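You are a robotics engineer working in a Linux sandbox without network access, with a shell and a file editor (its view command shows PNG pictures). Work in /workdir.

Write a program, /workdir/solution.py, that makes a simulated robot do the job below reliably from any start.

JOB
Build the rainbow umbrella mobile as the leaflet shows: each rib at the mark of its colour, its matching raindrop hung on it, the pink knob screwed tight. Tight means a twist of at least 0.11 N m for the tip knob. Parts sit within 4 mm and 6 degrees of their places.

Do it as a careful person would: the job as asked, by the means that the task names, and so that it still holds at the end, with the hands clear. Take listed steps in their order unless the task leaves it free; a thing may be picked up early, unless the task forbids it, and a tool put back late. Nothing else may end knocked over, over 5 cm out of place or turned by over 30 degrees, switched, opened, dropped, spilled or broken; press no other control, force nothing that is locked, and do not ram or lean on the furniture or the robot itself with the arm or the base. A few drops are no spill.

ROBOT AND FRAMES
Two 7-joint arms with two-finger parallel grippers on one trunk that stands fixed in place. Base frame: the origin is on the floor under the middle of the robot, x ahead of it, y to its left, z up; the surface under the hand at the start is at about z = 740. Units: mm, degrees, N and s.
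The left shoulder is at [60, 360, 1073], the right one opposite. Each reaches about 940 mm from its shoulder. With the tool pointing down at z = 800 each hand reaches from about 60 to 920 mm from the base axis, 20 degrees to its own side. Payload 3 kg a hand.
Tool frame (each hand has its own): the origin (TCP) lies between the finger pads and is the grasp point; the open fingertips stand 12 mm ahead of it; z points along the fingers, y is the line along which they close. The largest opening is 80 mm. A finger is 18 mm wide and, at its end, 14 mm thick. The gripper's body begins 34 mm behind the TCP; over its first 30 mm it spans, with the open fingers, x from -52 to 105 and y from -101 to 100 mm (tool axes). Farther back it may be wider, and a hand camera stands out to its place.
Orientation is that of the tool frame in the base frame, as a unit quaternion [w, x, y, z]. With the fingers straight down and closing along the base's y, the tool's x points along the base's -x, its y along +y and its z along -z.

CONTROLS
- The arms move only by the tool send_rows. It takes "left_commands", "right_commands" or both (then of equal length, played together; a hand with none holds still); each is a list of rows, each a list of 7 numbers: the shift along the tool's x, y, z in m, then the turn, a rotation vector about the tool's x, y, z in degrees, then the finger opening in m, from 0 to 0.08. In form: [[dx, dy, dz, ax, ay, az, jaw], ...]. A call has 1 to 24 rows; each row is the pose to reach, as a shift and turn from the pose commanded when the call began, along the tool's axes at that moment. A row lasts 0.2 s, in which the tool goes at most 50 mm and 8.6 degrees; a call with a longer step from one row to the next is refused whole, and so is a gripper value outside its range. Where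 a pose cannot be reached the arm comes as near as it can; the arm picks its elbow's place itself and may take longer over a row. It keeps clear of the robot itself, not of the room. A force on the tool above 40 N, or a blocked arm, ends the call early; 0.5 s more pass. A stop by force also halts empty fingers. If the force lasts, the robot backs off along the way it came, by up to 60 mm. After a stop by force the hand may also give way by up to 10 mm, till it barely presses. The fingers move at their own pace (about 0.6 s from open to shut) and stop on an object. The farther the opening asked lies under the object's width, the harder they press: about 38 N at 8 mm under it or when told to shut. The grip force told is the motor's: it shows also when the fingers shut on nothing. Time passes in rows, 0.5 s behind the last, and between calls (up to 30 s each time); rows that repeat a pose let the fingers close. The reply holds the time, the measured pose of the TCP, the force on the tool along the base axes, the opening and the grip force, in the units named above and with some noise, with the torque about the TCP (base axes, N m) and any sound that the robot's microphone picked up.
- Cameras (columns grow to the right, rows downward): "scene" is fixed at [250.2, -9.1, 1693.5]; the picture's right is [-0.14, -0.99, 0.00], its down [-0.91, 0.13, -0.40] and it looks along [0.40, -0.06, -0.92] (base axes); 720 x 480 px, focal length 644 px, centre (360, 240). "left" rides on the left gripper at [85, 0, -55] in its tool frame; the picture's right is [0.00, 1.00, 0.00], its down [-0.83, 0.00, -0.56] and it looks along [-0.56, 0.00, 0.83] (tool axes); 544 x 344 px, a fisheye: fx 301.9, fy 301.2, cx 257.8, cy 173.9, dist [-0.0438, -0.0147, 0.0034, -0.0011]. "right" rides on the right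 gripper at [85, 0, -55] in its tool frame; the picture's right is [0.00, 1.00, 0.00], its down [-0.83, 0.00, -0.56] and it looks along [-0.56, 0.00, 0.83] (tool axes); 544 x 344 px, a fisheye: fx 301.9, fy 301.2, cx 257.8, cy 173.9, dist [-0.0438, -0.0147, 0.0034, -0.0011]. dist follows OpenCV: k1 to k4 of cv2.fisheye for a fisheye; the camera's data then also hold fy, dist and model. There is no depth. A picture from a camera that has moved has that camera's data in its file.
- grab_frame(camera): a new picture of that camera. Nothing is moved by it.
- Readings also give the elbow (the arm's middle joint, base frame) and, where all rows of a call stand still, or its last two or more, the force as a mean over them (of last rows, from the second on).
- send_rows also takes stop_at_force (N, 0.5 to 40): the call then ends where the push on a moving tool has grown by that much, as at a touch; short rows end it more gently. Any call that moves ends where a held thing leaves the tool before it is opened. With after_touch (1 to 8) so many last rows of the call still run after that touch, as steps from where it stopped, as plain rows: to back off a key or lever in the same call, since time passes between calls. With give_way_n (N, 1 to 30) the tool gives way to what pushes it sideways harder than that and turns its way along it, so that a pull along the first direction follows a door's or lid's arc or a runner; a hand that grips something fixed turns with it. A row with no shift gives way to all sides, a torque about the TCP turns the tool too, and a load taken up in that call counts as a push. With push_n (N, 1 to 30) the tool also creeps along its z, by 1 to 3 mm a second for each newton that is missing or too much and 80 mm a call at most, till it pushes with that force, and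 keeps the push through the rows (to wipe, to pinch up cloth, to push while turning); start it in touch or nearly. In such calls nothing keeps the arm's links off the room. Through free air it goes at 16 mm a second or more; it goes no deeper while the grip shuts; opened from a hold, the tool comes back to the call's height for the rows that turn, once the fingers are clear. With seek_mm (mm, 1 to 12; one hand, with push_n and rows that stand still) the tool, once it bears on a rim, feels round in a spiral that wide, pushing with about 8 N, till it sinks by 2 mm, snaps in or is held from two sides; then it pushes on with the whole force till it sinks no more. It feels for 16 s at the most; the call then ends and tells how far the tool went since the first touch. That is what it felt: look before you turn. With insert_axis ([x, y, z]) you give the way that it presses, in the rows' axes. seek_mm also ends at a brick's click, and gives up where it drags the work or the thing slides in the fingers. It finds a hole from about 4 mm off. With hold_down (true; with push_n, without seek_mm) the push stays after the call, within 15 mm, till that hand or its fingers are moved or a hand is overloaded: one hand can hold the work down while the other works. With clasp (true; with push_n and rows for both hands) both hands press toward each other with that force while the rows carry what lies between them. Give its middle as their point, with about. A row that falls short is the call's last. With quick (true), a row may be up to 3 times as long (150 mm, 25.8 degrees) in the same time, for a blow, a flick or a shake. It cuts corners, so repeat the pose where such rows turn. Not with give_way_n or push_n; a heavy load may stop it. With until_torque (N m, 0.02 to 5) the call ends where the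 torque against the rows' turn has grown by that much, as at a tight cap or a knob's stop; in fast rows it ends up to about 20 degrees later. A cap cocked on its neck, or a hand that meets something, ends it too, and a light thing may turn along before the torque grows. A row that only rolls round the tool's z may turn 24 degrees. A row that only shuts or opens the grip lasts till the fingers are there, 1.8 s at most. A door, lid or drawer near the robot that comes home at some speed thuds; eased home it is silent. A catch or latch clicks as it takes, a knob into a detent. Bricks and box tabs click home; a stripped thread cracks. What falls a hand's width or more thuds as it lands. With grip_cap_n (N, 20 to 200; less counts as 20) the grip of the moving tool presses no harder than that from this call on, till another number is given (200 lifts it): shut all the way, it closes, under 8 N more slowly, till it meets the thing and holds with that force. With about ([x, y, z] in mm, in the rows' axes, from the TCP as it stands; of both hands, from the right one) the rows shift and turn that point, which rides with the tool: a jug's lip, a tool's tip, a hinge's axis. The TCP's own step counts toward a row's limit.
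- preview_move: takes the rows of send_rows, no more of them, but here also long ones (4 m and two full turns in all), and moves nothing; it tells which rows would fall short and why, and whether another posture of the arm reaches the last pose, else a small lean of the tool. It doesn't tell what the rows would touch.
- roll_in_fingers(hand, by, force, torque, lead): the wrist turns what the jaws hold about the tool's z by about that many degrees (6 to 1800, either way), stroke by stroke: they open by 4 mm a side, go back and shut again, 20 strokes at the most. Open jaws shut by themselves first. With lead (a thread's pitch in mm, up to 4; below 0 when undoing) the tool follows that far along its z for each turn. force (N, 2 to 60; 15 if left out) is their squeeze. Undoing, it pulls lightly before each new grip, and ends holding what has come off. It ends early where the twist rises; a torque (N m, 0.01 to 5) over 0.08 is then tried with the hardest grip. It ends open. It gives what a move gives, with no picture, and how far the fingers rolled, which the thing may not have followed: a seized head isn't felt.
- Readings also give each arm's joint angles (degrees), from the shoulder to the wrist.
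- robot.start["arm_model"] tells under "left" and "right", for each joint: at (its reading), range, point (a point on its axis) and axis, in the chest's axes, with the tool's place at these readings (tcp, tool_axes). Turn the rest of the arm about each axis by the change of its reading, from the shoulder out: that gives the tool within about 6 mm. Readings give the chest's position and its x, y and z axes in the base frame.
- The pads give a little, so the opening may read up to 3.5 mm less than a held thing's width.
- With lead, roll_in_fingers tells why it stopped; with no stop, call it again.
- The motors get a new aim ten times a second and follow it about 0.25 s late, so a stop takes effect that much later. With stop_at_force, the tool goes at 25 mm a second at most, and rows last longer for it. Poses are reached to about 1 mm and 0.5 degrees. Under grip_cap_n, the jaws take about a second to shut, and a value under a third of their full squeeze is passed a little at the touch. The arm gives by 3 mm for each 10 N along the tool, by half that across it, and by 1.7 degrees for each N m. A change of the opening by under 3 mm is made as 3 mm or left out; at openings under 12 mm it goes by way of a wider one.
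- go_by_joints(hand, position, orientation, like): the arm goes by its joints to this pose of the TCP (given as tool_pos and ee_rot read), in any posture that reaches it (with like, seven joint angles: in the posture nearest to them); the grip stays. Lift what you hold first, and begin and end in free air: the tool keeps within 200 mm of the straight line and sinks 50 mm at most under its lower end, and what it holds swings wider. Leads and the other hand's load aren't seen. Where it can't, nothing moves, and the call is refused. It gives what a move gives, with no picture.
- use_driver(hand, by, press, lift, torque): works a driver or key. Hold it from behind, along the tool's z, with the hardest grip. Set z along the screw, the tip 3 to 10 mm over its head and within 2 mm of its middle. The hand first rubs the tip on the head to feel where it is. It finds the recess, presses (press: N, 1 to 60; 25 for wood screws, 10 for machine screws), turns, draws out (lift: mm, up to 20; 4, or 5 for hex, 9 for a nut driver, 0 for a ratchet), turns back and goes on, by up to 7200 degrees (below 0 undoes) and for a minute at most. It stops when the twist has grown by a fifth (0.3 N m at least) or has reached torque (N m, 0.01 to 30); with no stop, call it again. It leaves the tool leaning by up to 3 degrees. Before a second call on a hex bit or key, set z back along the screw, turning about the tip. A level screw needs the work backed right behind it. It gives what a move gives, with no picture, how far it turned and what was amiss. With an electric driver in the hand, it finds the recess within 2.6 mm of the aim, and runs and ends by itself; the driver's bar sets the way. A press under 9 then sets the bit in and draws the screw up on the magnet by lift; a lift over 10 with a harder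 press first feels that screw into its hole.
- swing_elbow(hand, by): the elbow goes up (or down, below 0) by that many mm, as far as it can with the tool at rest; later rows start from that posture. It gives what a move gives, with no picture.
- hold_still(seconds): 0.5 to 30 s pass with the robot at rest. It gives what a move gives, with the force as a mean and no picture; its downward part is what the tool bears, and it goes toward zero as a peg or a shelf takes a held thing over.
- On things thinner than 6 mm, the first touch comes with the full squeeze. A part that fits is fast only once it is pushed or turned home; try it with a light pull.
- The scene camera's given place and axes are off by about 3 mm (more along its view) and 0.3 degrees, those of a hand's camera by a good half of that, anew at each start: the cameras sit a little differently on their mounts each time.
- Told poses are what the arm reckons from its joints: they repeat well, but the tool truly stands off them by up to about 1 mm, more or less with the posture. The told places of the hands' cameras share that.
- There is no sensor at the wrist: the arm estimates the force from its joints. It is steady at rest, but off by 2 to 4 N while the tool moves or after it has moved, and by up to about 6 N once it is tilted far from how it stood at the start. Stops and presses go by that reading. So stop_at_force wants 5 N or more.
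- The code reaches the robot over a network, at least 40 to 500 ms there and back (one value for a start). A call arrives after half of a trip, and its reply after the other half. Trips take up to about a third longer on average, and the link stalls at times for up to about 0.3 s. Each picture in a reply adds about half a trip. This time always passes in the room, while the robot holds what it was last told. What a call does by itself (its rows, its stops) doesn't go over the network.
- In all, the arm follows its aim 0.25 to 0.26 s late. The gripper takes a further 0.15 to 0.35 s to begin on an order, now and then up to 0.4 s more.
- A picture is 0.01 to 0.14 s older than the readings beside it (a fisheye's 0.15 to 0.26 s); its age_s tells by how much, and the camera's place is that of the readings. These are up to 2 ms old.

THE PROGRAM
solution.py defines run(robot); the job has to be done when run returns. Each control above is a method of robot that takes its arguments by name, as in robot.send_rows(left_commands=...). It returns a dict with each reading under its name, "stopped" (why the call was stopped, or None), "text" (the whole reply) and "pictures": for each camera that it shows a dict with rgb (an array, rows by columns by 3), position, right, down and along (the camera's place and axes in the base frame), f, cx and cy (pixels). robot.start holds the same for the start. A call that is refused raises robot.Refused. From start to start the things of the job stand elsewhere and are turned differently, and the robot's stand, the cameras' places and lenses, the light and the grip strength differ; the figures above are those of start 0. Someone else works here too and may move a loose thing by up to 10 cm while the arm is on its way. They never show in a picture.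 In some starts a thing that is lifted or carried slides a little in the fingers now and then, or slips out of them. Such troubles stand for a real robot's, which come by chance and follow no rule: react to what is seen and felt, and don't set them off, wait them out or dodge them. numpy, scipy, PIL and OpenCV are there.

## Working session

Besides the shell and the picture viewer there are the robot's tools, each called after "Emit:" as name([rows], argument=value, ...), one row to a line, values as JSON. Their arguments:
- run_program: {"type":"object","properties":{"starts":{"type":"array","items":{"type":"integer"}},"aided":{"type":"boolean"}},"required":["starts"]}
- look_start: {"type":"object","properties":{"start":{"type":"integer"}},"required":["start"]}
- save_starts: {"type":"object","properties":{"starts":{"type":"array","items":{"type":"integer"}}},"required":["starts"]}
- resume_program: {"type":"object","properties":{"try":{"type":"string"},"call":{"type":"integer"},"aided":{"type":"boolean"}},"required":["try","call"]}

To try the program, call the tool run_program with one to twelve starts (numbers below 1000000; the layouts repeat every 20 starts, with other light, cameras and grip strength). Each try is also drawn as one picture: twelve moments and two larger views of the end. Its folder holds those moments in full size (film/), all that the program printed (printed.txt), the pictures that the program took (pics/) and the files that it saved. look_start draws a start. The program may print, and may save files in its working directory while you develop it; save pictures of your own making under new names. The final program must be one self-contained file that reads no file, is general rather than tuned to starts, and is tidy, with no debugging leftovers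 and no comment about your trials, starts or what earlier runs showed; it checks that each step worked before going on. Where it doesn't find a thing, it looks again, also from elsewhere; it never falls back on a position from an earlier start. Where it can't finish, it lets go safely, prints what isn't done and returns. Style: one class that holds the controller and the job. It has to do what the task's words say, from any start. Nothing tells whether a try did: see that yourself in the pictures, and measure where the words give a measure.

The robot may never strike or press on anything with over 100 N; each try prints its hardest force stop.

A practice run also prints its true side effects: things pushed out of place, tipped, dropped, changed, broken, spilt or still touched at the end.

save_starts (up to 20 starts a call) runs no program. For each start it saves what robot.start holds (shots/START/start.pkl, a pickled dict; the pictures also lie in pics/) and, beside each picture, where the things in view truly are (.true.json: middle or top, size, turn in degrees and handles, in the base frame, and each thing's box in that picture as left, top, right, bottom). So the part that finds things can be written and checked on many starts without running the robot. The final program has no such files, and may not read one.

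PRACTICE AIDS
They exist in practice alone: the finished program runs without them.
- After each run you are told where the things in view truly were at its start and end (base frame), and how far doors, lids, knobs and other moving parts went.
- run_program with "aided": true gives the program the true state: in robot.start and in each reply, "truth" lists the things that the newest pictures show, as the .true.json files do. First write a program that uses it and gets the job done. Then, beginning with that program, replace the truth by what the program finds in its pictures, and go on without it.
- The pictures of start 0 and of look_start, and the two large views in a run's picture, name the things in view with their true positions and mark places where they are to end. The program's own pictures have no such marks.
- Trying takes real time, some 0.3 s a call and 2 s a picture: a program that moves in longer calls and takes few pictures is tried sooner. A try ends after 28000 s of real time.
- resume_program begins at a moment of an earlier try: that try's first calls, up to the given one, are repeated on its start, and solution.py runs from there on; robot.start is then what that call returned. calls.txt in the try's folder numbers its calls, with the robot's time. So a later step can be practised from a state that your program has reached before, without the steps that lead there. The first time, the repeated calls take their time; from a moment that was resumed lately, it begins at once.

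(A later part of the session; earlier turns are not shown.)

```bash
cd /workdir && sed -n 420,820p src/3_job.py
```

```text
    def locate(self, views, name, slack, least=0.6, **options):
        """Corrects the pose of a thing that is about where it is thought to be; tells whether it is."""
        pose, share, _ = self.match(views, self.body(name), slack, **options)
        if share > least:
            self.set_pose(name, pose)
        return share > least

    def find_rack(self, views, kind):
        best = 0.0, None, None
        for guess in rack_guesses(views, SHAPES[kind + " rack"]):
            parts = [thing(SHAPES[kind], guess @ place) for place in RACK_PLACES[kind]]
            votes = np.array([face_tones(views, part, [p for p in parts if p is not part]) for part in parts])
            for part, tone in zip(parts, linear_sum_assignment(-votes)[1]):
                part["tone"] = tone
            motion, share, _ = fit(views, parts, [6, 6, 0.01, 0.1, 0.1, 3], reaches=(8, 6, 4, 3, 2), frame=guess)
            if share > best[0]:
                best = share, motion @ guess, [{**part, "pose": motion @ part["pose"]} for part in parts]
        share, rack, parts = best
        if share > 0.4:
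            self.things[kind + " rack"] = thing(SHAPES[kind + " rack"], rack)
            for part in parts:
                self.things[f"{COLOURS[part['tone']]} {kind}"] = part
                self.racked.add(f"{COLOURS[part['tone']]} {kind}")
        return share > 0.4

    def find(self, views, name, least=0.55):
        """Searches all that the views show for a thing; tells whether it is there."""
        item = self.things.setdefault(name, thing(SHAPES[kind_of(name)], np.eye(4),
                                                  {"ring": DARK, "knob": PINK}.get(name)))
        names, slack, reaches = [name], [8, 8, 0.3, 0.1, 0.1, 0.1], (14, 9, 6, 4, 2.5, 2)
        if name == "stand":
            ribs = [self.things[key]["tone"] for key in self.mounted if kind_of(key) == "rib"]
            names, guesses, slack = self.mounted, stand_guesses(views, self.area, ribs), [*slack[:5], 6]
        elif kind_of(name) in FLAT:
            twins = [other for other in self.things.values() if other is not item and other["tone"] == item["tone"]]
            guesses = [item["pose"], *tumbled_guesses(views, item, twins, self.area)]
            slack, reaches = [4, 4, 4, 6, 6, 6], (8, 5, 3, 2, 2)
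        else:
            guesses = {"ring": ring_guesses, "knob": knob_guesses}[name](views, self.area)
            if name in self.lost and name == "knob":
                guesses += [*toppled_guesses(guesses[:3]), self.pose("stand") @ shift(z=STUD_TOP - 4.0)]
                slack = [8, 8, 8, 25, 25, 0.1]
            elif name in self.lost and len(self.mounted) > 1:
                on_ribs = [(0, 0), *arc(0, 0, 27, 0, 340, 18)]
                guesses += [self.pose("stand") @ shift(x, y, RING_SEAT) for x, y in on_ribs]
                slack = [8, 8, 2, 6, 6, 0.1]
        matches = [(*self.match(views, names, slack, guess, reaches=reaches), guess[2, 3]) for guess in guesses]
        pose, share, found, height = max(matches, key=lambda match: match[1] * match[2] * (match[1] > least))
        if share > least and found > 30:
            if kind_of(name) in FLAT:
                pose = resting(item, pose)
            elif name == "knob":
                pose = settled(pose)
            elif height == TABLE or lean(pose) < 3.0:
                pose = upright(pose, height)
            self.set_pose(name, pose)
        return share > least and found > 30

    def overview(self):
        """Pictures of the whole table from both hands, from other places each time."""
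        views, aside = [], shift(*[(0, 0), (45, -50), (-40, 45)][self.overviews % 3])
        self.overviews += 1
        for hand, y in (("left", 110.0), ("right", -230.0)):
            self.park(OTHER[hand])
            own = []
            for x, tilt in ((540.0, 0.0), (620.0, 28.0)):
                self.travel(hand, aside @ shift(x, y, 1060.0) @ turn(y=tilt) @ DOWN, 80.0)
                own.append(self.look(hand))
            if hand not in self.mount:
                self.calibrate(hand, own)
            views += own
        return views

    def views_round(self, place):
        """Pictures of a place from several sides."""
        hand = min(HANDS, key=lambda hand: (hand in self.held, norm(spot(place)[:2] - SHOULDER[hand])))
        self.park(OTHER[hand])
        views = []
        for angle in (-120.0, -40.0, 40.0, 120.0):
            pose = shift(*spot(place)[:2], 965.0) @ turn(z=self.wrist(hand, place) + angle) @ shift(x=-40.0) @ DOWN
            if self.strain(hand, pose) < 1.0:
                self.travel(hand, self.over(hand, pose), 80.0)
                views.append(self.look(hand))
        return views

    def search(self, name):
        """Looks for a lost thing round its last place, then all over the table."""
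        def find_near(least):
            views = self.views_round(self.pose(name))
            return views and self.find(views, name, least)

        if name in self.lost:
            self.racked.discard(name)
            if not (find_near(0.55) or self.find(self.overview(), name, 0.35) and find_near(0.45)):
                raise Trouble(f"the {name} was not found")
            self.lost.remove(name)

    def see_stand(self, view):
        """Makes sure of the stand's pose, last by its hub alone, as the ribs have play."""
        self.set_pose("stand", upright(self.pose("stand"), HUB_TOP))
        if not (self.locate([view], "stand", [3, 3, 0.3, 0.1, 0.1, 2], 0.5, reaches=(9, 6, 4, 2.5, 2))
                or self.find([view], "stand", 0.35)):
            raise Trouble("the stand is not to be seen", "stand")
        pose, share, found = self.match([view], ["stand"], [1, 1, 0.3, 0.1, 0.1, 1], reaches=(3, 2, 2))
        if share > 0.6 and found > 20:
            self.set_pose("stand", pose)

    def see_rib(self, view, name):
        """Finds how a mounted rib sits in its slot; under the knob it can only give sideways."""
        guess = slot_pose(self.pose("stand"), self.things[name]["tone"]) @ turn(y=SAG)
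        slack = [1, 1, 0.1, 0.2, 0.15, 2] if "knob" in self.mounted else [1, 1, 1, 2, 3, 2]
        if not self.locate([view], name, slack, 0.5, guess=guess, reaches=(12, 8, 5, 3, 2, 2)):
            raise Trouble(f"the {name} is not to be seen in its slot", name)

    def survey(self, _):
        views = self.overview()
        for kind in FLAT:
            if not self.find_rack(views, kind):
                raise Trouble(f"the {kind}s were not found")
        x, left, right = self.pose("rib rack")[0, 3], self.pose("rib rack")[1, 3], self.pose("raindrop rack")[1, 3]
        self.area = ((GRID > (x - TABLE_FRONT, right - 290.0)) & (GRID < (x + 280.0, left + 200.0))).all(2)
        for name in ("stand", "ring", "knob"):
            if not self.find(views, name):
                raise Trouble(f"the {name} was not found")
        y = (left + right) / 2 - 2.0
        reached = [SHOULDER[hand][0] + np.sqrt(farthest ** 2 - (y - SHOULDER[hand][1]) ** 2)
                   for hand, farthest in (("left", 726.0), ("right", 595.0))]
        self.site = shift(min(x - 50.0, *reached), y, HUB_TOP)
        self.vacated["right"] = shift(z=12.0) @ self.free_place("ring") @ DOWN

    # -------------------------------------------------------------- picking up and setting down

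    def astray(self, name):
        if name == "knob":
            return self.pose(name)[2, 2] < 0.8
        if name == "ring":
            return self.pose(name)[2, 3] > HUB_TOP
        return kind_of(name) in FLAT and name not in self.racked

    def grips(self, name):
        if self.astray(name) and name == "knob":
            return toppled_grips(self.pose(name))
        if self.astray(name) and kind_of(name) in FLAT:
            return [plumb(grip, self.pose(name)) for grip in GRIPS[kind_of(name)] + SPARE_GRIPS[kind_of(name)]]
        if name != "stand":
            return GRIPS[kind_of(name)]
        if "knob" in self.mounted:
            return round_grips(KNOB_SEAT + 16.0, 25.0)
        if len(self.mounted) > 1:
            return round_grips((KNOB_SEAT if "ring" in self.mounted else RING_SEAT) + 14.0, 5.0)
        return round_grips(48.0, 14.0)

    def access(self, hands, grip, tool, points):
        """For each of the hands that gets at this pose of the tool, how well it does."""
        if tool[2, 3] < TABLE + 12.4 or self.overreach(tool) > 100.0:
            return {}
        hands = [hand for hand in hands
                 if self.strain(hand, tool) < 1.0 and apart(tool, self.rest(OTHER[hand])) > 220.0]
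        gap = 10.0 * bool(hands)
        for pose in (shift(z=4.0 * by_edge(grip.tool)) @ tool,
                     *(shift(z=height) @ tool @ shift(z=-50.0) for height in (30.0, 60.0, 90.0, 120.0))):
            if gap > 1.5:
                gap = min(gap, room(pose, grip.width + grip.spare, points))
        merit = gap - min(self.overreach(tool), 20.0) - 0.05 * self.overreach(tool) - 1.5 * lean(tool)
        return {hand: merit - self.strain(hand, tool) for hand in hands if gap > 1.5}

    def best_grip(self, name, hands=HANDS, goal=None, worst=LAY):
        """The merit, the rank and the hand of the grip that suits best, also at `goal`; None if there is none."""
        grips, points, options = self.grips(name), self.surroundings(name), []
        for rank, grip in enumerate(grips):
            tool = self.pose(name) @ grip.tool
            merits = self.access(hands if grip.use <= worst else [], grip, tool, points)
            for hand in merits if goal is None else self.access(merits, grip, goal @ grip.tool, points):
                fitter = FITTER.get(kind_of(name), hand if grip.use == FIT else "right")
                cost = 70.0 * grip.use or 1.5 * lean(grip.tool) * (lean(grip.tool) > 10.0)
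                cost += 40.0 * (hand != {FIT: fitter, PASS: OTHER[fitter], LAY: "right"}[grip.use])
                cost += 40.0 * abs(grip.tool[1, 1]) * by_edge(grip.tool) + 25.0 * self.tried[name, rank, hand]
                cost += 0.002 * abs(self.yaw(hand, tool) - self.yaw(hand, self.tool(hand)))
                options.append((merits[hand] - cost, rank, hand))
        return max(options, default=None)

    def would_do(self, moved, pose, test):
        """Whether a thing would stand free at another pose, and `test()` hold."""
        before = self.pose(moved)
        self.set_pose(moved, shift(z=6.0) @ pose)
        free = KDTree(self.surroundings(moved)).query(self.skin(self.body(moved)))[0].min() > 5.5
        self.set_pose(moved, pose)
        result = free and test()
        self.set_pose(moved, before)
        return result

    def move_aside(self, name, test):
        """Moves the stand away from a part, between the racks, if there is a place at which `test()` holds."""
        stand, middle = self.pose("stand"), shift(self.pose("rib rack")[0, 3], self.site[1, 3], HUB_TOP)
        places = [shift(x, y) @ middle @ turn(z=bearing(stand[:3, 0]))
                  for x in (-130, -85, -40, 0, 45) for y in (-50, 0, 45, 85)]
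        for place in sorted(places, key=lambda place: apart(place, stand)):
            if apart(place, self.pose(name)) > apart(stand, self.pose(name)) + 20.0 \
                    and all(self.best_grip("stand", [hand], place) for hand in HANDS) \
                    and self.would_do("stand", place, test):
                self.move_stand(place)
                raise Trouble(f"the stand was in the way of the {name}", name)

    def best_push(self, name):
        """The hand and its first and last pose that get a part clear of what hems it in; None if there is no way."""
        skin, points = self.skin([name]), self.surroundings(name)
        if skin[:, 2].max() > TABLE + 8.0:
            return None
        middle = shift(*carry(self.pose(name), MIDDLE[kind_of(name)])[:2], TABLE + 13.8)
        beside, ways = KDTree(points[points[:, 2] < TABLE + 33.0, :2]), []
        for angle, length in product(range(0, 360, 10), (30, 60, 90, 120)):
            step = carry(turn(z=angle), (length, 0, 0))
            gaps = [beside.query(skin[:, :2] + part * step[:2])[0].min() for part in np.linspace(0, 1, 9)]
            if gaps[-1] > max(gaps[0] + 10.0, 24.0) and min(gaps) > min(gaps[0] - 1.5, 7.0) \
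                    and middle[0, 3] + step[0] > self.pose("rib rack")[0, 3] - TABLE_FRONT + 40.0:
                ways.append((0.2 * length - min(gaps[-1], 35.0), angle, length))
        for _, angle, length in sorted(ways):
            x, y, _ = carry(inv(middle @ turn(z=angle)), skin).T
            back = x[abs(y) < 15.0].min() - 19.0
            places = [middle @ turn(z=angle) @ shift(x=back + way) @ turn(z=-angle) for way in (0, length / 2, length)]
            options = []
            for yaw in range(0, 360, 30):
                tools, merits = [place @ turn(z=yaw) @ DOWN for place in places], HANDS
                for tool in tools:
                    merits = self.access(merits, SHUT, tool, points)
                options += [(merit, hand, tools[0], tools[-1]) for hand, merit in merits.items()]
            if options:
                return max(options, key=lambda option: option[0])[1:]
        return None

    def push(self, name, hand, start, end):
        """Pushes a part that lies on the table into the open with shut fingers."""
        self.park(OTHER[hand])
        self.travel(hand, start, 0.0, **GENTLY)
        self.move(hand, end, **GENTLY)
        self.set_pose(name, self.tool(hand) @ inv(start) @ self.pose(name))
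        self.go(hand, shift(*4.0 * unit(spot(start) - spot(end))) @ self.tool(hand) @ shift(z=-20.0), speed=25.0)
        raise Trouble(f"the {name} had to be pushed into the open", name)

    def make_way(self, name):
        """Does the first thing that helps to get at a part, after which the step has to begin anew."""
        self.move_aside(name, lambda: self.best_grip(name, worst=PASS))
        self.move_aside(name, lambda: self.best_grip(name))
        way = self.best_push(name)
        if way:
            self.push(name, *way)
        self.move_aside(name, lambda: self.best_push(name))

    def lay_out(self, hand):
        """Lays a part that can't be used as it is held on a rack or beside it, so that it can be taken better."""
        name, grip = self.held[hand]
        skin = self.things[name]["shape"]["skin"]
        if name == "knob":
            tool = DOWN @ turn(y=np.clip(np.sign(head(grip)) * HEAD_DOWN - head(grip), CAMERA_DOWN, CAMERA_UP))
            laid = tool @ inv(grip)
        else:
            tool = self.vacated[hand] @ turn(x=0.0 if by_edge(grip) else 15.0)
            points = carry(tool @ inv(grip), skin)
            laid = levelled(tool @ inv(grip), spot(tool @ TIPS) if by_edge(grip) else points[points[:, 2].argmin()])
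        skin = np.vstack([carry(laid, skin), carry(tool, (0, 0, 12))])
        foot = shift(*((skin.min(0) + skin.max(0)) / 2)[:2], skin[:, 2].min())
        places = [spot(self.pose(kind + " rack")) + (x, y, 2.5 - RACK_HEIGHT * (y != 0))
                  for y in (0, -130) for kind in FLAT for x in (0, -55, 55)]
        options = []
        for motion in (shift(*place) @ turn(z=angle) @ inv(foot) for place in places for angle in range(0, 360, 30)):
            choice = self.access([hand], self.grip[hand], motion @ tool, self.surroundings(name)) \
                and self.would_do(name, motion @ laid, lambda: self.best_grip(name, worst=PASS))
            if choice:
                options.append((choice[0], shift(z=-2.0) @ motion @ tool))
        if not options:
            self.set_down(hand, self.vacated[hand])
            raise Blocked(f"there is no room to lay out the {name}", name)
        self.set_down(hand, max(options, key=lambda option: option[0])[1])
        raise Trouble(f"the {name} had to be laid out", name)

    def see_before_grip(self, view, name):
        """Finds a thing from close by; tells whether it is where it was thought to be."""
        before, seen = self.pose(name), True
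        if name == "stand":
            self.see_stand(view)
        elif self.astray(name):
            seen = self.locate([view], name, [0.7, 0.7, 0.7, 0.5, 0.5, 0.5], 0.25, reaches=(10, 6, 4, 2, 2))
        elif name in self.racked:
            row = [name] + sorted(key for key in self.racked - {name} if kind_of(key) == kind_of(name))
            pose, share, _ = self.match([view], row, [2, 2, 0.1, 0.1, 0.1, 0.5], reaches=(12, 8, 4, 2.5, 2))
            if share > 0.5:
                for key in row:
                    self.set_pose(key, pose @ inv(before) @ self.pose(key))
            seen = self.locate([view], name, [0.5, 0.5, 0.3, 1, 1, 1], reaches=(3, 2, 2))
        else:
            seen = self.locate([view], name, [3, 3, 0.3, 0.1, 0.1, 0.1]) or self.find([view], name)
        if not seen:
            raise Trouble(f"the {name} is not to be seen", name)
        return apart(before, self.pose(name)) < 8.0

    def shut_on(self, hand, name, grip):
        self.set_fingers(hand, 0.0)
        if abs(self.width(hand) - grip.width) > 2.5 + 0.03 * grip.width:
            raise Trouble(f"the {name} is not between the fingers", name)
        self.grip[hand] = grip
        self.hold(hand, name)

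    def take(self, name, hands, goal=None):
        """Looks at a thing from close by and grips it; gives the hand."""
        astray = self.astray(name)
        for _ in range(3):
            choice = self.best_grip(name, hands, goal)
            if choice is None:
                if name != "stand":
                    self.make_way(name)
                raise Blocked(f"there is no way to take the {name}", name)
            _, rank, hand = choice
            grip = self.grips(name)[rank]
            self.park(OTHER[hand])
            self.tried[name, rank, hand] += astray
            self.travel(hand, self.pose(name) @ grip.tool @ shift(z=-50.0), grip.width + grip.spare,
                        **(GENTLY if astray else {}))
            if self.see_before_grip(self.look(hand), name):
                break
        else:
            raise Trouble(f"the {name} does not stay put")
        tool = self.pose(name) @ grip.tool
        if by_edge(grip.tool):
            self.move(hand, tool @ shift(z=-8.0), **GENTLY)
            self.move(hand, tool @ shift(z=8.0), speed=8.0, stop_at_force=7.0)
        elif not self.move(hand, tool, **GENTLY):
            raise Trouble(f"the fingers met something at the {name}", name)
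        self.shut_on(hand, name, grip)
        if name != "stand":
            self.vacated[hand] = self.tool(hand)
        if kind_of(name) in FLAT:
            self.racked.discard(name)
            self.rise(hand, 25.0)
        return hand

    def hand_over(self, hand):
        """Passes a part to the other hand, both leaning alike; gives that hand."""
        (name, own), other = self.held[hand], OTHER[hand]
        pose, axis = shift(*spot(self.site)[:2], 1040.0), own[:3, 2]
        pose[:3, :3] = Rotation.align_vectors([(0, -SIDE[hand], 0), (0, 0, -1)],
                                              unit(np.array([axis + (0, 0, 1), axis - (0, 0, 1)])))[0].as_matrix()
        self.travel(hand, pose @ shift(*-spot(own)) @ own)
        grip = min(GRIPS[kind_of(name)], key=lambda grip: lean(grip.tool) - 4.0 * (grip.tool[:3, 0] @ axis > 0.3)
                   + 50.0 * abs(grip.tool[:3, 1] @ own[:3, 1]) + self.strain(other, self.pose(name) @ grip.tool))
        self.travel(other, self.ready(other))
        self.travel(other, self.pose(name) @ grip.tool @ shift(z=-50.0), max(grip.width + grip.spare, 26.0))
        if not self.locate([self.look(other)], name, [2, 2, 2, 3, 3, 3], 0.4, reaches=(20, 12, 8, 5, 3, 2)):
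            raise Trouble(f"the {name} is not to be made out in the fingers")
        self.hold(hand, name)
        self.go(other, self.pose(name) @ grip.tool, **GENTLY)
        self.shut_on(other, name, grip)
        self.release(hand, self.width(hand) + 14.0)
        self.rise(hand, 60.0)
        if name == "knob":
            place = self.pose("rib rack") if other == "left" else self.free_place(name)
            self.vacated[other] = self.standing(other, place)
        return other

    def pick(self, name, hands=HANDS, goal=None):
        """Gets a thing into a hand, held as it is needed; gives that hand."""
        self.search(name)
        hand, unsure = self.holder(name), self.astray(name) and kind_of(name) in FLAT
        if hand and name in ("ring", "knob"):
            self.set_down(hand, self.vacated[hand])
        hand = self.holder(name) or self.take(name, hands, goal)
        self.park(OTHER[hand])
        if self.grip[hand].use == LAY:
            self.lay_out(hand)
        if self.grip[hand].use == PASS:
            hand = self.hand_over(hand)
        if unsure:
            self.gauge(hand)
        return hand

    def set_down(self, hand, tool):
        """Lowers the held part till it stands, with the tool at about this pose, and lets go."""
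        name, grip = self.held[hand]
        self.travel(hand, self.over(hand, tool))
        self.move(hand, shift(z=-1.0) @ tool, **GENTLY)
        self.release(hand, self.width(hand) + 14.0)
        self.set_pose(name, tool @ inv(grip))

    def standing(self, hand, place):
        """The upright tool with which the held part stands at a place."""
        (name, grip), tool = self.held[hand], turn(z=-90.0 * SIDE[hand]) @ DOWN
        lowest = carry(tool @ inv(grip), self.things[name]["shape"]["skin"])[:, 2].min()
        return shift(*spot(place) - (0, 0, lowest)) @ tool

    def free_place(self, name):
        """A place for a round part beyond the raindrops' rack, away from the other one."""
        other = self.pose("ring" if name == "knob" else "knob")
        places = [shift(x, -125.0, -RACK_HEIGHT) @ upright(self.pose("raindrop rack"), TABLE + RACK_HEIGHT)
                  for x in (-60.0, 60.0)]
        return max(places, key=lambda place: min(apart(place, other), 100.0))

    def move_stand(self, goal):
        """Carries the stand just above the table."""
        hand = self.pick("stand", [hand for hand in HANDS if hand not in self.held], goal)
        self.go(hand, shift(z=7.0) @ self.tool(hand), speed=25.0)
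        self.move(hand, self.tool_for(hand, shift(z=7.0) @ goal), speed=25.0, stop_at_force=10.0)
```

```bash
cd /workdir && sed -n 820,1201p src/3_job.py
```

```text
        self.move(hand, self.tool_for(hand, shift(z=7.0) @ goal), speed=25.0, stop_at_force=10.0)
        self.go(hand, shift(z=-7.5) @ self.tool(hand), speed=15.0)
        self.release(hand, self.width(hand) + 24.0)
        self.rise(hand, 60.0)
        self.see_stand(self.look(hand))

    def stand_error(self):
        """The turn that the stand lacks for the left wrist to reach all slots; None if it stands well."""
        stand = self.pose("stand")
        error = (self.wrist("left", self.site) - bearing(stand[:3, 0])) % SECTOR - SECTOR / 2
        error *= len(self.mounted) < 8
        return None if apart(stand, self.site) < 18.0 and abs(error) < 9.0 else error

    def set_stand(self, _=None):
        self.search("stand")
        for _ in range(3):
            if self.stand_error() is None:
                return
            self.move_stand(self.site @ turn(z=bearing(self.pose("stand")[:3, 0]) + self.stand_error()))
        raise Trouble("the stand does not get to its place")

    def pick_for_stand(self, name):
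        """Gets a part into a hand and the stand back to its place; gives the hand."""
        if name in self.racked:
            self.set_stand()
        hand = self.pick(name)
        self.set_stand()
        self.park(OTHER[hand])
        return hand

    def face(self, hand, place):
        """Turns the stand, where need be, so that the hand can bring its part to `place()` on it."""
        stand, tool = self.pose("stand"), self.tool_for(hand, place())
        for steps in (0, 1, -1, 2, -2, 3, -3) * (hand != FITTER[kind_of(self.held[hand][0])]):
            goal = stand @ turn(z=steps * SECTOR)
            if self.strain(hand, goal @ inv(stand) @ tool) < 0.93:
                if steps:
                    self.move_stand(goal)
                    self.park(OTHER[hand])
                return

    def clear_site(self, name):
        """Sets the ring or the knob aside where it would end under the ribs or in the stand's way."""
        self.search(name)
        start = spot(self.pose("stand"))
        way = [shift(*(start + part * (spot(self.site) - start))) for part in np.linspace(0, 1, 9)]
        if self.holder(name) or apart(self.pose(name), self.site) < ELBOW_ROOM \
                or min(apart(self.pose(name), pose) for pose in way) < 92.0:
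            hand = self.holder(name) or self.take(name, ["right"])
            self.set_down(hand, self.standing(hand, self.free_place(name)))

    # -------------------------------------------------------------- what is in the hand

    def check_grip(self, hand, view, play, trusted):
        """Tells whether the held part sits in the fingers as it did, a flat one to within `play`.

        A sheen may hide a flat part's far end, which passes only where the grip is `trusted`.
        """
        name, tool = self.held[hand][0], self.tool(hand)
        if name in ("ring", "knob"):
            item = {**self.things[name], "shape": RING_HOLE if name == "ring" else SHAPES[name]}
            motion, share, _ = fit([view], [item], [4, 1, 0.2, 0.2, 6 if name == "knob" else 0.2, 0.1],
                                   reaches=(12, 8, 4, 2, 2), frame=tool)
            step = untwist(inv(tool) @ motion @ tool)
            return share > 0.3 and abs(step[0]) < (5.5 if name == "ring" else 3.0) and abs(step[4]) < 5.0
        step = far_end_shift(view, self.things[name])
        return (trusted if step is None else norm(step) < play) and abs(self.width(hand) - self.squeezed[hand]) < 0.5

    def trim_grip(self, hand, view):
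        """Corrects where a flat part is thought to sit in the fingers by its far end."""
        name = self.held[hand][0]
        step = far_end_shift(view, self.things[name]) if kind_of(name) in FLAT else None
        if step is not None:
            self.set_pose(name, shift(*step) @ self.pose(name))
            self.hold(hand, name)

    def gauge(self, hand):
        """Shows a flat part that has slid in the fingers to the other hand's camera."""
        name, other, side = self.held[hand][0], OTHER[hand], SIDE[hand]
        station = shift(self.site[0, 3], self.site[1, 3] + 120.0 * side, 1020.0)
        self.park(other)
        self.travel(hand, station @ DOWN)
        self.travel(other, station @ shift(-15.0, -165.0 * side, 75.0) @ turn(z=90.0 * side) @ turn(y=-34) @ DOWN)
        view, tool = self.look(other), self.tool(hand)
        self.park(other)
        matches = [self.match([view], [name], [8, 0.8, 8, 0.3, 15, 0.3], tool @ turn(y=angle) @ inv(self.held[hand][1]),
                              frame=tool, reaches=(12, 8, 5, 3, 2)) for angle in range(-40, 41, 10)]
        pose, share, _ = max(matches, key=lambda match: match[2])
        if share < 0.55:
            raise Trouble(f"the {name} is not to be made out in the fingers")
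        self.set_pose(name, pose)
        self.hold(hand, name)
        self.trim_grip(hand, self.look(hand))

    def bring(self, hand, way, rib=None):
        """Brings the held part down along the poses `way()`, which move with the stand or a rib."""
        name = self.held[hand][0]
        for gauged, play in enumerate((1.4, 1.6, 2.0, 2.5)):
            self.travel(hand, self.over(hand, self.tool_for(hand, way()[0])))
            high = self.look(hand)
            self.see_stand(high)
            if self.stand_error() is not None:
                raise Trouble("the stand has been moved")
            if self.check_grip(hand, high, play + 1.0, gauged > 1):
                if rib:
                    self.see_rib(high, rib)
                self.go(hand, *(self.tool_for(hand, pose) for pose in way()))
                low = self.look(hand)
                if rib:
                    self.see_rib(low, rib)
                else:
                    self.see_stand(low)
                if self.check_grip(hand, low, play, gauged > 1):
                    self.trim_grip(hand, low)
                    return
                self.go(hand, self.tool_for(hand, way()[0]))
            if name in ("ring", "knob"):
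                break
            self.gauge(hand)
        raise Trouble(f"the {name} slid in the fingers")

    def insert(self, hand, seat, depth):
        """Lowers the held part `depth` into its seat, feeling its way on a rim; tells whether it is in."""
        name, enough = self.held[hand][0], seat[2, 3] + depth / 2
        self.settle(hand, shift(z=depth + 5.0) @ seat)
        self.slide(hand, shift(z=-2.0) @ seat, speed=6.0, stop_at_force=7.0)
        if self.pose(name)[2, 3] > enough:
            self.send(hand, [self.tool(hand)] * 4, push_n=10.0, seek_mm=4.0,
                      insert_axis=(-self.tool(hand)[2, :3]).tolist())
        return self.pose(name)[2, 3] <= enough

    def comes_off(self, hand):
        """Lifts the held knob a little and looks whether the stand stays behind."""
        before, stand = self.tool(hand), self.pose("stand")
        self.move(hand, shift(z=12.0) @ before, speed=10.0)
        view, lift = self.look(hand), self.tool(hand)[2, 3] - before[2, 3]
        self.move(hand, shift(z=-11.0) @ self.tool(hand), speed=10.0, stop_at_force=12.0)
        matches = [self.match([view], self.mounted, [1, 1, 1, 0.5, 0.5, 2], shift(z=z) @ stand) for z in (0.0, lift)]
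        pose, share, _ = max(matches, key=lambda match: match[2])
        return share > 0.4 and pose[2, 3] - stand[2, 3] < lift / 2

    # -------------------------------------------------------------- the leaflet's steps

    def between_ribs(self, hand, height):
        """The tool over the hub, with its camera looking between two ribs."""
        stand = upright(self.pose("stand"), HUB_TOP + height)
        return stand @ turn(z=round((self.wrist(hand, stand) - bearing(stand[:3, 0])) / SECTOR) * SECTOR) @ DOWN

    def on_axis(self, hand, height):
        """The pose for a held round part over the hub."""
        tool = self.between_ribs(hand, height)
        return upright(tool, tool[2, 3]) @ turn(z=-bearing(self.held[hand][1][:3, 0]))

    def mount_rib(self, name):
        def slot():
            return slot_pose(self.pose("stand"), self.things[name]["tone"])

        hand = self.pick_for_stand(name)
        self.face(hand, slot)
        self.bring(hand, lambda: [slot() @ shift(12.0, 7.0, 40.0)])
        if not self.insert(hand, slot(), TAB_DEPTH):
            raise Trouble(f"the {name} did not go in")
        self.release(hand, 16.0)
        self.rise(hand, 60.0)
        self.go(hand, self.tool(hand) @ shift(y=-45.0))
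        view = self.look(hand)
        self.see_stand(view)
        self.see_rib(view, name)
        self.mounted.append(name)

    def on_stud(self, name):
        """Whether the ring or the knob is on the stud already, as after a step that was cut short."""
        self.search(name)
        return not self.holder(name) and apart(self.pose(name), self.pose("stand")) < 4.0

    def put_ring(self, name):
        if not self.on_stud(name):
            hand = self.pick_for_stand(name)
            self.bring(hand, lambda: [self.on_axis(hand, STUD_TOP + 25.0)])
            if not self.insert(hand, self.on_axis(hand, RING_SEAT), STUD_TOP - RING_SEAT):
                raise Trouble("the ring did not go over the stud")
            self.release(hand, 50.0)
            self.rise(hand, 50.0)
            view = self.look(hand)
            self.see_stand(view)
            if not self.locate([view], name, [1, 1, 1, 2, 2, 0.1], 0.2, guess=self.pose("stand") @ shift(z=RING_SEAT)):
                raise Trouble("the ring does not lie on the ribs", name)
        self.mounted.append(name)

    def start_knob(self, name):
        if not self.on_stud(name):
            hand = self.pick_for_stand(name)
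            self.bring(hand, lambda: [self.on_axis(hand, STUD_TOP + 25.0)])
            self.insert(hand, self.on_axis(hand, STUD_TOP - 3.0), 3.0)
            self.roll(hand, 100.0, push_n=4.0)
            if self.comes_off(hand):
                raise Trouble("the knob did not take on the stud")
            del self.held[hand]
            self.call("roll_in_fingers", hand=hand, by=360, force=15.0, lead=PITCH)
            self.see_knob(hand)
        self.mounted.append(name)

    def see_knob(self, hand):
        """Lets go of the knob and looks at it; gives how far the stand has turned along."""
        before, height = self.pose("stand"), self.pose("knob")[2, 3] - HUB_TOP
        self.set_fingers(hand, 42.0)
        self.rise(hand, 45.0)
        self.roll(hand, SIDE[hand] * (self.readings[hand + "_joint angles"][6] - WRIST_MIDDLE))
        self.straighten(hand)
        self.go(hand, self.between_ribs(hand, KNOB_SEAT + 62.0))
        view = self.look(hand)
        self.see_stand(view)
        if not self.locate([view], "knob", [1, 1, 3, 0.5, 0.5, 0.1], 0.25, reaches=(10, 6, 4, 2, 2),
                           guess=self.pose("stand") @ shift(z=height)):
            raise Trouble("the knob is not on the stud", "knob")
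        return -untwist(inv(before) @ self.pose("stand"))[5]

    def tighten_knob(self, name):
        """Runs the knob home, then turns on till the whole stand turns along, which takes well over TIGHT."""
        hand, home = min(HANDS, key=lambda hand: apart(self.tool(hand), self.site)), False
        for _ in range(10):
            grip = self.between_ribs(hand, KNOB_SEAT + (16.5 if home else 18.0))
            if apart(self.tool(hand), grip) > 8.0:
                self.travel(hand, shift(z=45.0) @ grip)
            self.opening[hand] = 42.0
            self.go(hand, shift(z=45.0) @ grip)
            self.go(hand, grip, **GENTLY)
            if home:
                self.set_fingers(hand, 0.0)
                self.roll(hand, 60.0)
                if self.see_knob(hand) > 20.0 and self.pose(name)[2, 3] < HUB_TOP + KNOB_SEAT + 2.5:
                    return
                home = False
            else:
                reply = self.call("roll_in_fingers", hand=hand, by=720, force=15.0, torque=2 * TIGHT, lead=PITCH)
                home = abs(self.see_knob(hand)) > 15.0 or reply["stopped"]
        raise Trouble("the knob does not get tight")

    def hook(self, hand, name, out, up, tilt=DROP_LEAN):
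        """A pose for a raindrop by its notch, with the face outward that suits the wrist."""
        grip = self.held[hand][1] if hand in self.held else GRIPS["raindrop"][0].tool
        poses = [self.pose(rib_of(name)) @ NOTCH @ shift(out, 0.0, up) @ turn(y=tilt) @ turn(z=side)
                 for side in (-90, 90)]
        return min(poses, key=lambda pose: abs(self.yaw(hand, pose @ grip) - self.wrist(hand, self.pose("stand"))))

    def off_notch(self, name):
        return spot(inv(self.pose(rib_of(name)) @ NOTCH) @ self.pose(name))

    def askew(self, name):
        """The angle by which a hanging raindrop is not square to its rib's slot."""
        pose = inv(slot_pose(self.pose("stand"), self.things[name]["tone"])) @ self.pose(name)
        return min(norm(untwist(pose @ turn(z=side))[3:]) for side in (-90, 90))

    def thread(self, name):
        """Brings a raindrop's hole over the hook's tip and into the notch; gives the hand that holds it."""
        hand, rib = self.pick_for_stand(name), rib_of(name)
        self.face(hand, lambda: self.hook(hand, name, 24.0, 4.0))
        self.bring(hand, lambda: [self.hook(hand, name, 32.0, 12.0, 0.0), self.hook(hand, name, 24.0, 4.0)], rib)
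        self.settle(hand, self.hook(hand, name, 19.0, 3.8))
        way = [shift(*(spot(self.hook(hand, name, *point)) - spot(self.pose(name)))) @ self.tool(hand)
               for point in ((13.0, 3.8), (10.0, 7.5), (0.0, 7.0))]
        self.move(hand, *way, speed=7.0, stop_at_force=7.0)
        view = self.look(hand)
        matches = [self.match([view], [rib], [2, 0.5, 0.3, 0.2, 0.2, 0.5], self.pose(rib) @ shift(x=-pushed),
                              reaches=(8, 5, 3, 2)) for pushed in (0, 3, 6, 9, 12)]
        pose, share, _ = max(matches, key=lambda match: match[2])
        self.set_pose(rib, pose)
        if share < 0.35 or abs(self.off_notch(name)[0]) > 2.5:
            self.go(hand, shift(*self.pose(rib)[:3, 0] * 28.0) @ self.tool(hand), speed=12.0)
            raise Trouble(f"the {name} did not go over its hook")
        return hand

    def take_hanging(self, name):
        """Grips a raindrop on its hook, drawing its tip away from the rib; gives the hand that holds it."""
        hand, grip = FITTER["raindrop"], GRIPS["raindrop"][0].tool
        self.park(OTHER[hand])
        self.travel(hand, self.hook(hand, name, 0.0, 0.0) @ grip @ shift(z=-40.0), 16.0)
        view = self.look(hand)
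        self.see_stand(view)
        self.see_rib(view, rib_of(name))
        if not self.locate([view], name, [2, 2, 2, 5, 5, 5]):
            raise Trouble(f"the {name} does not hang on its rib", name)
        out = self.off_notch(name)[0]
        self.go(hand, self.hook(hand, name, out - 6.0, 10.0) @ grip, **GENTLY)
        self.set_fingers(hand, 12.0)
        self.move(hand, self.hook(hand, name, out, 0.0) @ grip, speed=12.0, stop_at_force=8.0)
        self.set_pose(name, self.tool(hand) @ inv(grip))
        self.shut_on(hand, name, GRIPS["raindrop"][0])
        self.slide(hand, self.hook(hand, name, 0.0, 3.0), speed=8.0, stop_at_force=7.0)
        return hand

    def hang_raindrop(self, name):
        self.search("stand")
        self.search(name)
        on_hook = not self.holder(name) and norm(self.off_notch(name)) < 7.0
        hand = self.take_hanging(name) if on_hook else self.thread(name)
        hanging, clear = self.hook(hand, name, 0.0, 0.0), self.tool_for(hand, self.hook(hand, name, *WAY_OFF))
        self.move(hand, self.tool_for(hand, self.hook(hand, name, *LET_GO)), speed=8.0, stop_at_force=7.0)
        self.release(hand, 12.0)
        self.opening[hand] = 22.0
        self.go(hand, clear, speed=70.0)
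        if not self.locate([self.look(hand)], name, [2, 2, 2, 5, 5, 5], guess=upright(hanging, hanging[2, 3])):
            raise Trouble(f"the {name} does not hang on its rib", name)
        if self.askew(name) > ASKEW:
            raise Trouble(f"the {name} hangs askew")
        self.mounted.append(name)

    def inspect(self, _):
        """Looks the mobile over from all sides and hangs anew the raindrops that have been disturbed."""
        views = self.views_round(self.pose("stand"))
        self.see_stand(views[0])
        amiss = [name for name in RAINDROPS
                 if not self.locate(views, name, [2, 2, 2, 5, 5, 5], 0.5) or self.askew(name) > ASKEW + 1.0]
        if amiss:
            self.mounted = [name for name in self.mounted if name not in amiss]
            self.stage(self.hang_raindrop, list(amiss))
            raise Trouble(f"not in place: {', '.join(amiss)}")

    def leave(self, _):
        """Sets down what is still held and takes the hands away."""
        for hand in sorted(HANDS, key=lambda hand: hand in self.held):
            if hand in self.held:
                self.set_down(hand, self.vacated[hand])
            self.park(hand)

    # -------------------------------------------------------------- the whole

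    def recover(self):
        """Gets the hands clear after a step that did not work."""
        for hand in HANDS:
            if self.holder("stand") == hand:
                self.lost.add(self.held.pop(hand)[0])
            if self.over(hand, self.tool(hand))[2, 3] > self.tool(hand)[2, 3] + 3.0:
                if hand not in self.held:
                    self.set_fingers(hand, min(self.width(hand) + 8.0, 80.0))
                self.move(hand, self.tool(hand) @ shift(z=-30.0), speed=40.0)
                self.move(hand, self.over(hand, self.tool(hand)), speed=60.0)

    def attempt(self, step, name):
        """Does a step, anew where it goes wrong; tells whether it worked."""
        for _ in range(TRIES):
            try:
                if self.troubled:
                    self.recover()
                self.troubled = False
                step(name)
                return True
            except (Trouble, self.robot.Refused) as trouble:
                print(f"{name}: {trouble}")
                self.troubled = True
                self.lost.update({getattr(trouble, "missing", None)} - {None})
                if isinstance(trouble, Blocked):
                    break
        return False

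    def stage(self, step, names):
        """Does a step for each name, putting off those that can't be done yet; strikes out those done."""
        while names:
            for name in names:
                if self.attempt(step, name):
                    names.remove(name)
                    break
                if self.held:
                    return False
            else:
                return False
        return True

    def run(self):
        stages = [(self.survey, ["table"]), (self.clear_site, ["knob", "ring"]),
                  (self.set_stand, ["stand"]), (self.mount_rib, list(RIBS)),
                  (self.put_ring, ["ring"]), (self.start_knob, ["knob"]), (self.tighten_knob, ["knob"]),
                  (self.hang_raindrop, list(RAINDROPS)), (self.inspect, ["mobile"])]
        all(self.stage(step, names) for step, names in stages)
        self.attempt(self.leave, "hands")
        for step, names in stages:
            if names:
                print(f"not done: {step.__name__.replace('_', ' ')} ({', '.join(names)})")


def run(robot):
    MobileBuilder(robot).run()
```

```bash
cd /workdir && ls runs | tail -12 && cat dev/elb.py && cat dev/jt.py && python3 dev/elb.py 059
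```

```text
057_start700
058_start716
059_start711
059_start715
059_start717
059_start718
059_start719
059_start723
059_start724
059_start727
059_start729
059_start732
import pickle,sys,glob,numpy as np
for run in sorted(sum((glob.glob('runs/'+a+'*') for a in sys.argv[1:]),[])):
    try: rec=pickle.load(open(run+'/rec.pkl','rb'))
    except Exception: continue
    out=''
    for h,s in (('right',-1),('left',1)):
        E=[(s*r[2][h+'_elbow'][1],k,r[2][h+'_elbow'],r[2][h+'_joint angles'][:3],r[2][h+'_tool_pos']) for k,r in enumerate(rec) if h+'_elbow' in r[2] and k]
        m=max(E,key=lambda e:(e[0],-e[1])); out+=f' | {h[0]} #{m[1]} e{np.round(m[2]).astype(int)} j{np.round(m[3]).astype(int)} p{np.round(m[4]).astype(int)}'
    print(run[5:],out)
import pickle, sys, numpy as np
from scipy.spatial.transform import Rotation as R
np.set_printoptions(suppress=True,precision=2,linewidth=200)
rec=pickle.load(open(f'runs/{sys.argv[1]}/rec.pkl','rb'))
for n in range(int(sys.argv[2]),int(sys.argv[3])+1):
    r=rec[n][2]
    for h in sys.argv[4:] or ('right',):
        if h+'_elbow' in r and (h+'_commands' in rec[n][1] or rec[n][1].get('hand')==h):
            w,x,y,z=r[h+'_ee_rot']; M=R.from_quat([x,y,z,w]).as_matrix()
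            print(n,rec[n][0][:4],np.round(r[h+'_tool_pos']).astype(int),'elb',np.round(r[h+'_elbow']).astype(int),'q',np.round(r[h+'_joint angles']).astype(int),'yaw %.0f'%(np.degrees(np.arctan2(M[1,1],M[0,1]))-90),'z',M[:,2])
059_start711  | r #75 e[   7 -393 1393] j[ 14 -25 -13] p[ 471 -357 1080] | l #213 e[-133  427 1328] j[ 16 -53  -9] p[ 340  340 1130]
059_start715  | r #92 e[   5 -393 1393] j[ 14 -25 -13] p[ 470 -357 1080] | l #218 e[-137  401 1331] j[ 10 -52  -4] p[ 340  340 1130]
059_start717  | r #22 e[ 295 -413 1294] j[-13  33   0] p[ 589 -479  757] | l #197 e[  34  404 1396] j[ 25 -21 -21] p[ 489  340 1060]
059_start718  | r #20 e[ 128 -368 1392] j[ 18  -3 -21] p[ 540 -381  962] | l #410 e[  38  422 1393] j[ 33 -22 -29] p[ 490  341 1060]
059_start719  | r #103 e[   4 -381 1394] j[  9 -25  -8] p[ 470 -358 1080] | l #322 e[-134  410 1331] j[ 12 -52  -6] p[ 341  341 1131]
059_start723  | r #53 e[   5 -397 1393] j[ 16 -25 -14] p[ 471 -358 1081] | l #327 e[-135  414 1330] j[ 13 -53  -7] p[ 340  340 1130]
059_start724  | r #308 e[  68 -493 1371] j[ 71 -34 -37] p[ 376 -150 1023] | l #320 e[-137  403 1329] j[ 10 -53  -5] p[ 339  340 1129]
059_start727  | r #306 e[ 334 -404 1246] j[-17  45  27] p[ 803 -341  965] | l #480 e[-134  424 1328] j[ 15 -53  -8] p[ 340  340 1130]
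059_start729  | r #38 e[   5 -378 1395] j[  8 -24  -7] p[ 470 -356 1080] | l #205 e[-134  421 1329] j[ 14 -53  -8] p[ 340  340 1130]
059_start732  | r #34 e[ 341 -403 1234] j[-10  46   4] p[ 711 -429  755] | l #200 e[  38  422 1393] j[ 33 -22 -29] p[ 490  341 1060]
```

```bash
cd /workdir && R=$(ls -d runs/059*724* | head -1); echo $R; grep -n -i leant $R/log.txt | head; cat $R/printed.txt | head -30; python3 dev/jt.py $(basename $R) 290 325 right
```

```text
runs/059_start724
513:     text: the right forearm leant on something, up to 38 N
red raindrop: the right hand did not get where it should
yellow raindrop: the yellow raindrop hangs askew
blue raindrop: the blue raindrop hangs askew
290 send [499 -97 960] elb [ 144 -311 1385] q [ 28   3   2 133   0  44 -71] yaw -258 z [-0. -0. -1.]
291 send [498 -98 914] elb [ 167 -298 1375] q [ 28   8   3 135  -1  38 -70] yaw -258 z [-0. -0. -1.]
292 send [498 -98 914] elb [ 167 -298 1375] q [ 28   8   3 135  -1  38 -70] yaw -258 z [-0. -0. -1.]
293 send [498 -98 914] elb [ 166 -296 1375] q [ 32   8  -1 135   0  38 -11] yaw 42 z [ 0. -0. -1.]
294 send [498 -98 914] elb [ 166 -296 1375] q [ 32   8  -1 135   0  38 -11] yaw 41 z [-0. -0. -1.]
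295 send [498 -98 959] elb [ 143 -310 1385] q [ 32   3  -1 133   0  44 -10] yaw 41 z [-0. -0. -1.]
296 send [498 -98 959] elb [ 143 -310 1385] q [ 30   3   0 133   0  44 -45] yaw 76 z [-0. -0. -1.]
297 send [498 -98 960] elb [ 143 -311 1385] q [ 30   2   1 133   0  44 -70] yaw -259 z [ 0.  0. -1.]
299 send [ 550 -339  960] elb [ 139 -357 1390] q [ 14  -1 -12 137   0  43 -87] yaw 90 z [ 0.  0. -1.]
300 send [ 550 -339  872] elb [ 197 -338 1369] q [ 18  11 -15 139   5  31 -91] yaw 90 z [-0.  0. -1.]
302 send [ 551 -339  822] elb [ 234 -329 1348] q [ 16  18 -12 138   9  24 -94] yaw -270 z [-0.01 -0.   -1.  ]
303 send [ 551 -339  822] elb [ 234 -329 1348] q [ 16  18 -12 138   9  24 -94] yaw -270 z [-0.01 -0.   -1.  ]
304 send [ 551 -338  847] elb [ 216 -333 1359] q [ 16  14 -13 139   7  27 -93] yaw -270 z [-0.01 -0.   -1.  ]
305 send [ 549 -339 1025] elb [ 105 -367 1396] q [ 17  -7 -14 134  -2  53 -86] yaw -270 z [-0. -0. -1.]
306 send [ 376 -149 1024] elb [  -2 -400 1391] q [ 34 -28   0 154   0  51 -78] yaw -248 z [ 0.04  0.01 -1.  ]
308 send [ 376 -150 1023] elb [  68 -493 1371] q [ 71 -34 -37 154 -26  55 -59] yaw -248 z [ 0.04  0.02 -1.  ]
309 go_b [ 376 -151 1023] elb [  21 -434 1389] q [ 48 -29 -14 154 -10  51 -71] yaw -248 z [ 0.04  0.02 -1.  ]
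310 send [ 499 -208 1025] elb [  82 -360 1399] q [ 26 -11  -7 138  -2  53  20] yaw 0 z [ 0. -0. -1.]
311 send [ 499 -207 1020] elb [  84 -359 1399] q [ 26 -11  -7 138  -2  52  21] yaw -0 z [ 0.  0. -1.]
317 send [ 499 -207 1026] elb [  82 -360 1399] q [ 26 -11  -7 138  -2  53  21] yaw -0 z [ 0.  0. -1.]
318 send [ 376 -151 1027] elb [  21 -431 1389] q [ 47 -28 -14 154  -8  53 -72] yaw -248 z [ 0.02  0.01 -1.  ]
320 send [ 377 -151  862] elb [ 132 -332 1390] q [ 32  -1 -10 164 -59   0 -31] yaw -248 z [ 0.27  0.1  -0.96]
322 send [ 379 -148  863] elb [ 132 -331 1390] q [ 32  -1 -10 164 -54   0 -36] yaw -248 z [ 0.26  0.11 -0.96]
323 send [ 397 -141  866] elb [ 136 -324 1389] q [ 34   0  -9 162 -42   1 -45] yaw -248 z [ 0.26  0.11 -0.96]
325 send [ 398 -141  857] elb [ 165 -311 1378] q [  32    6  -10  149 -123   -1   34] yaw -248 z [ 0.38  0.16 -0.91]
```

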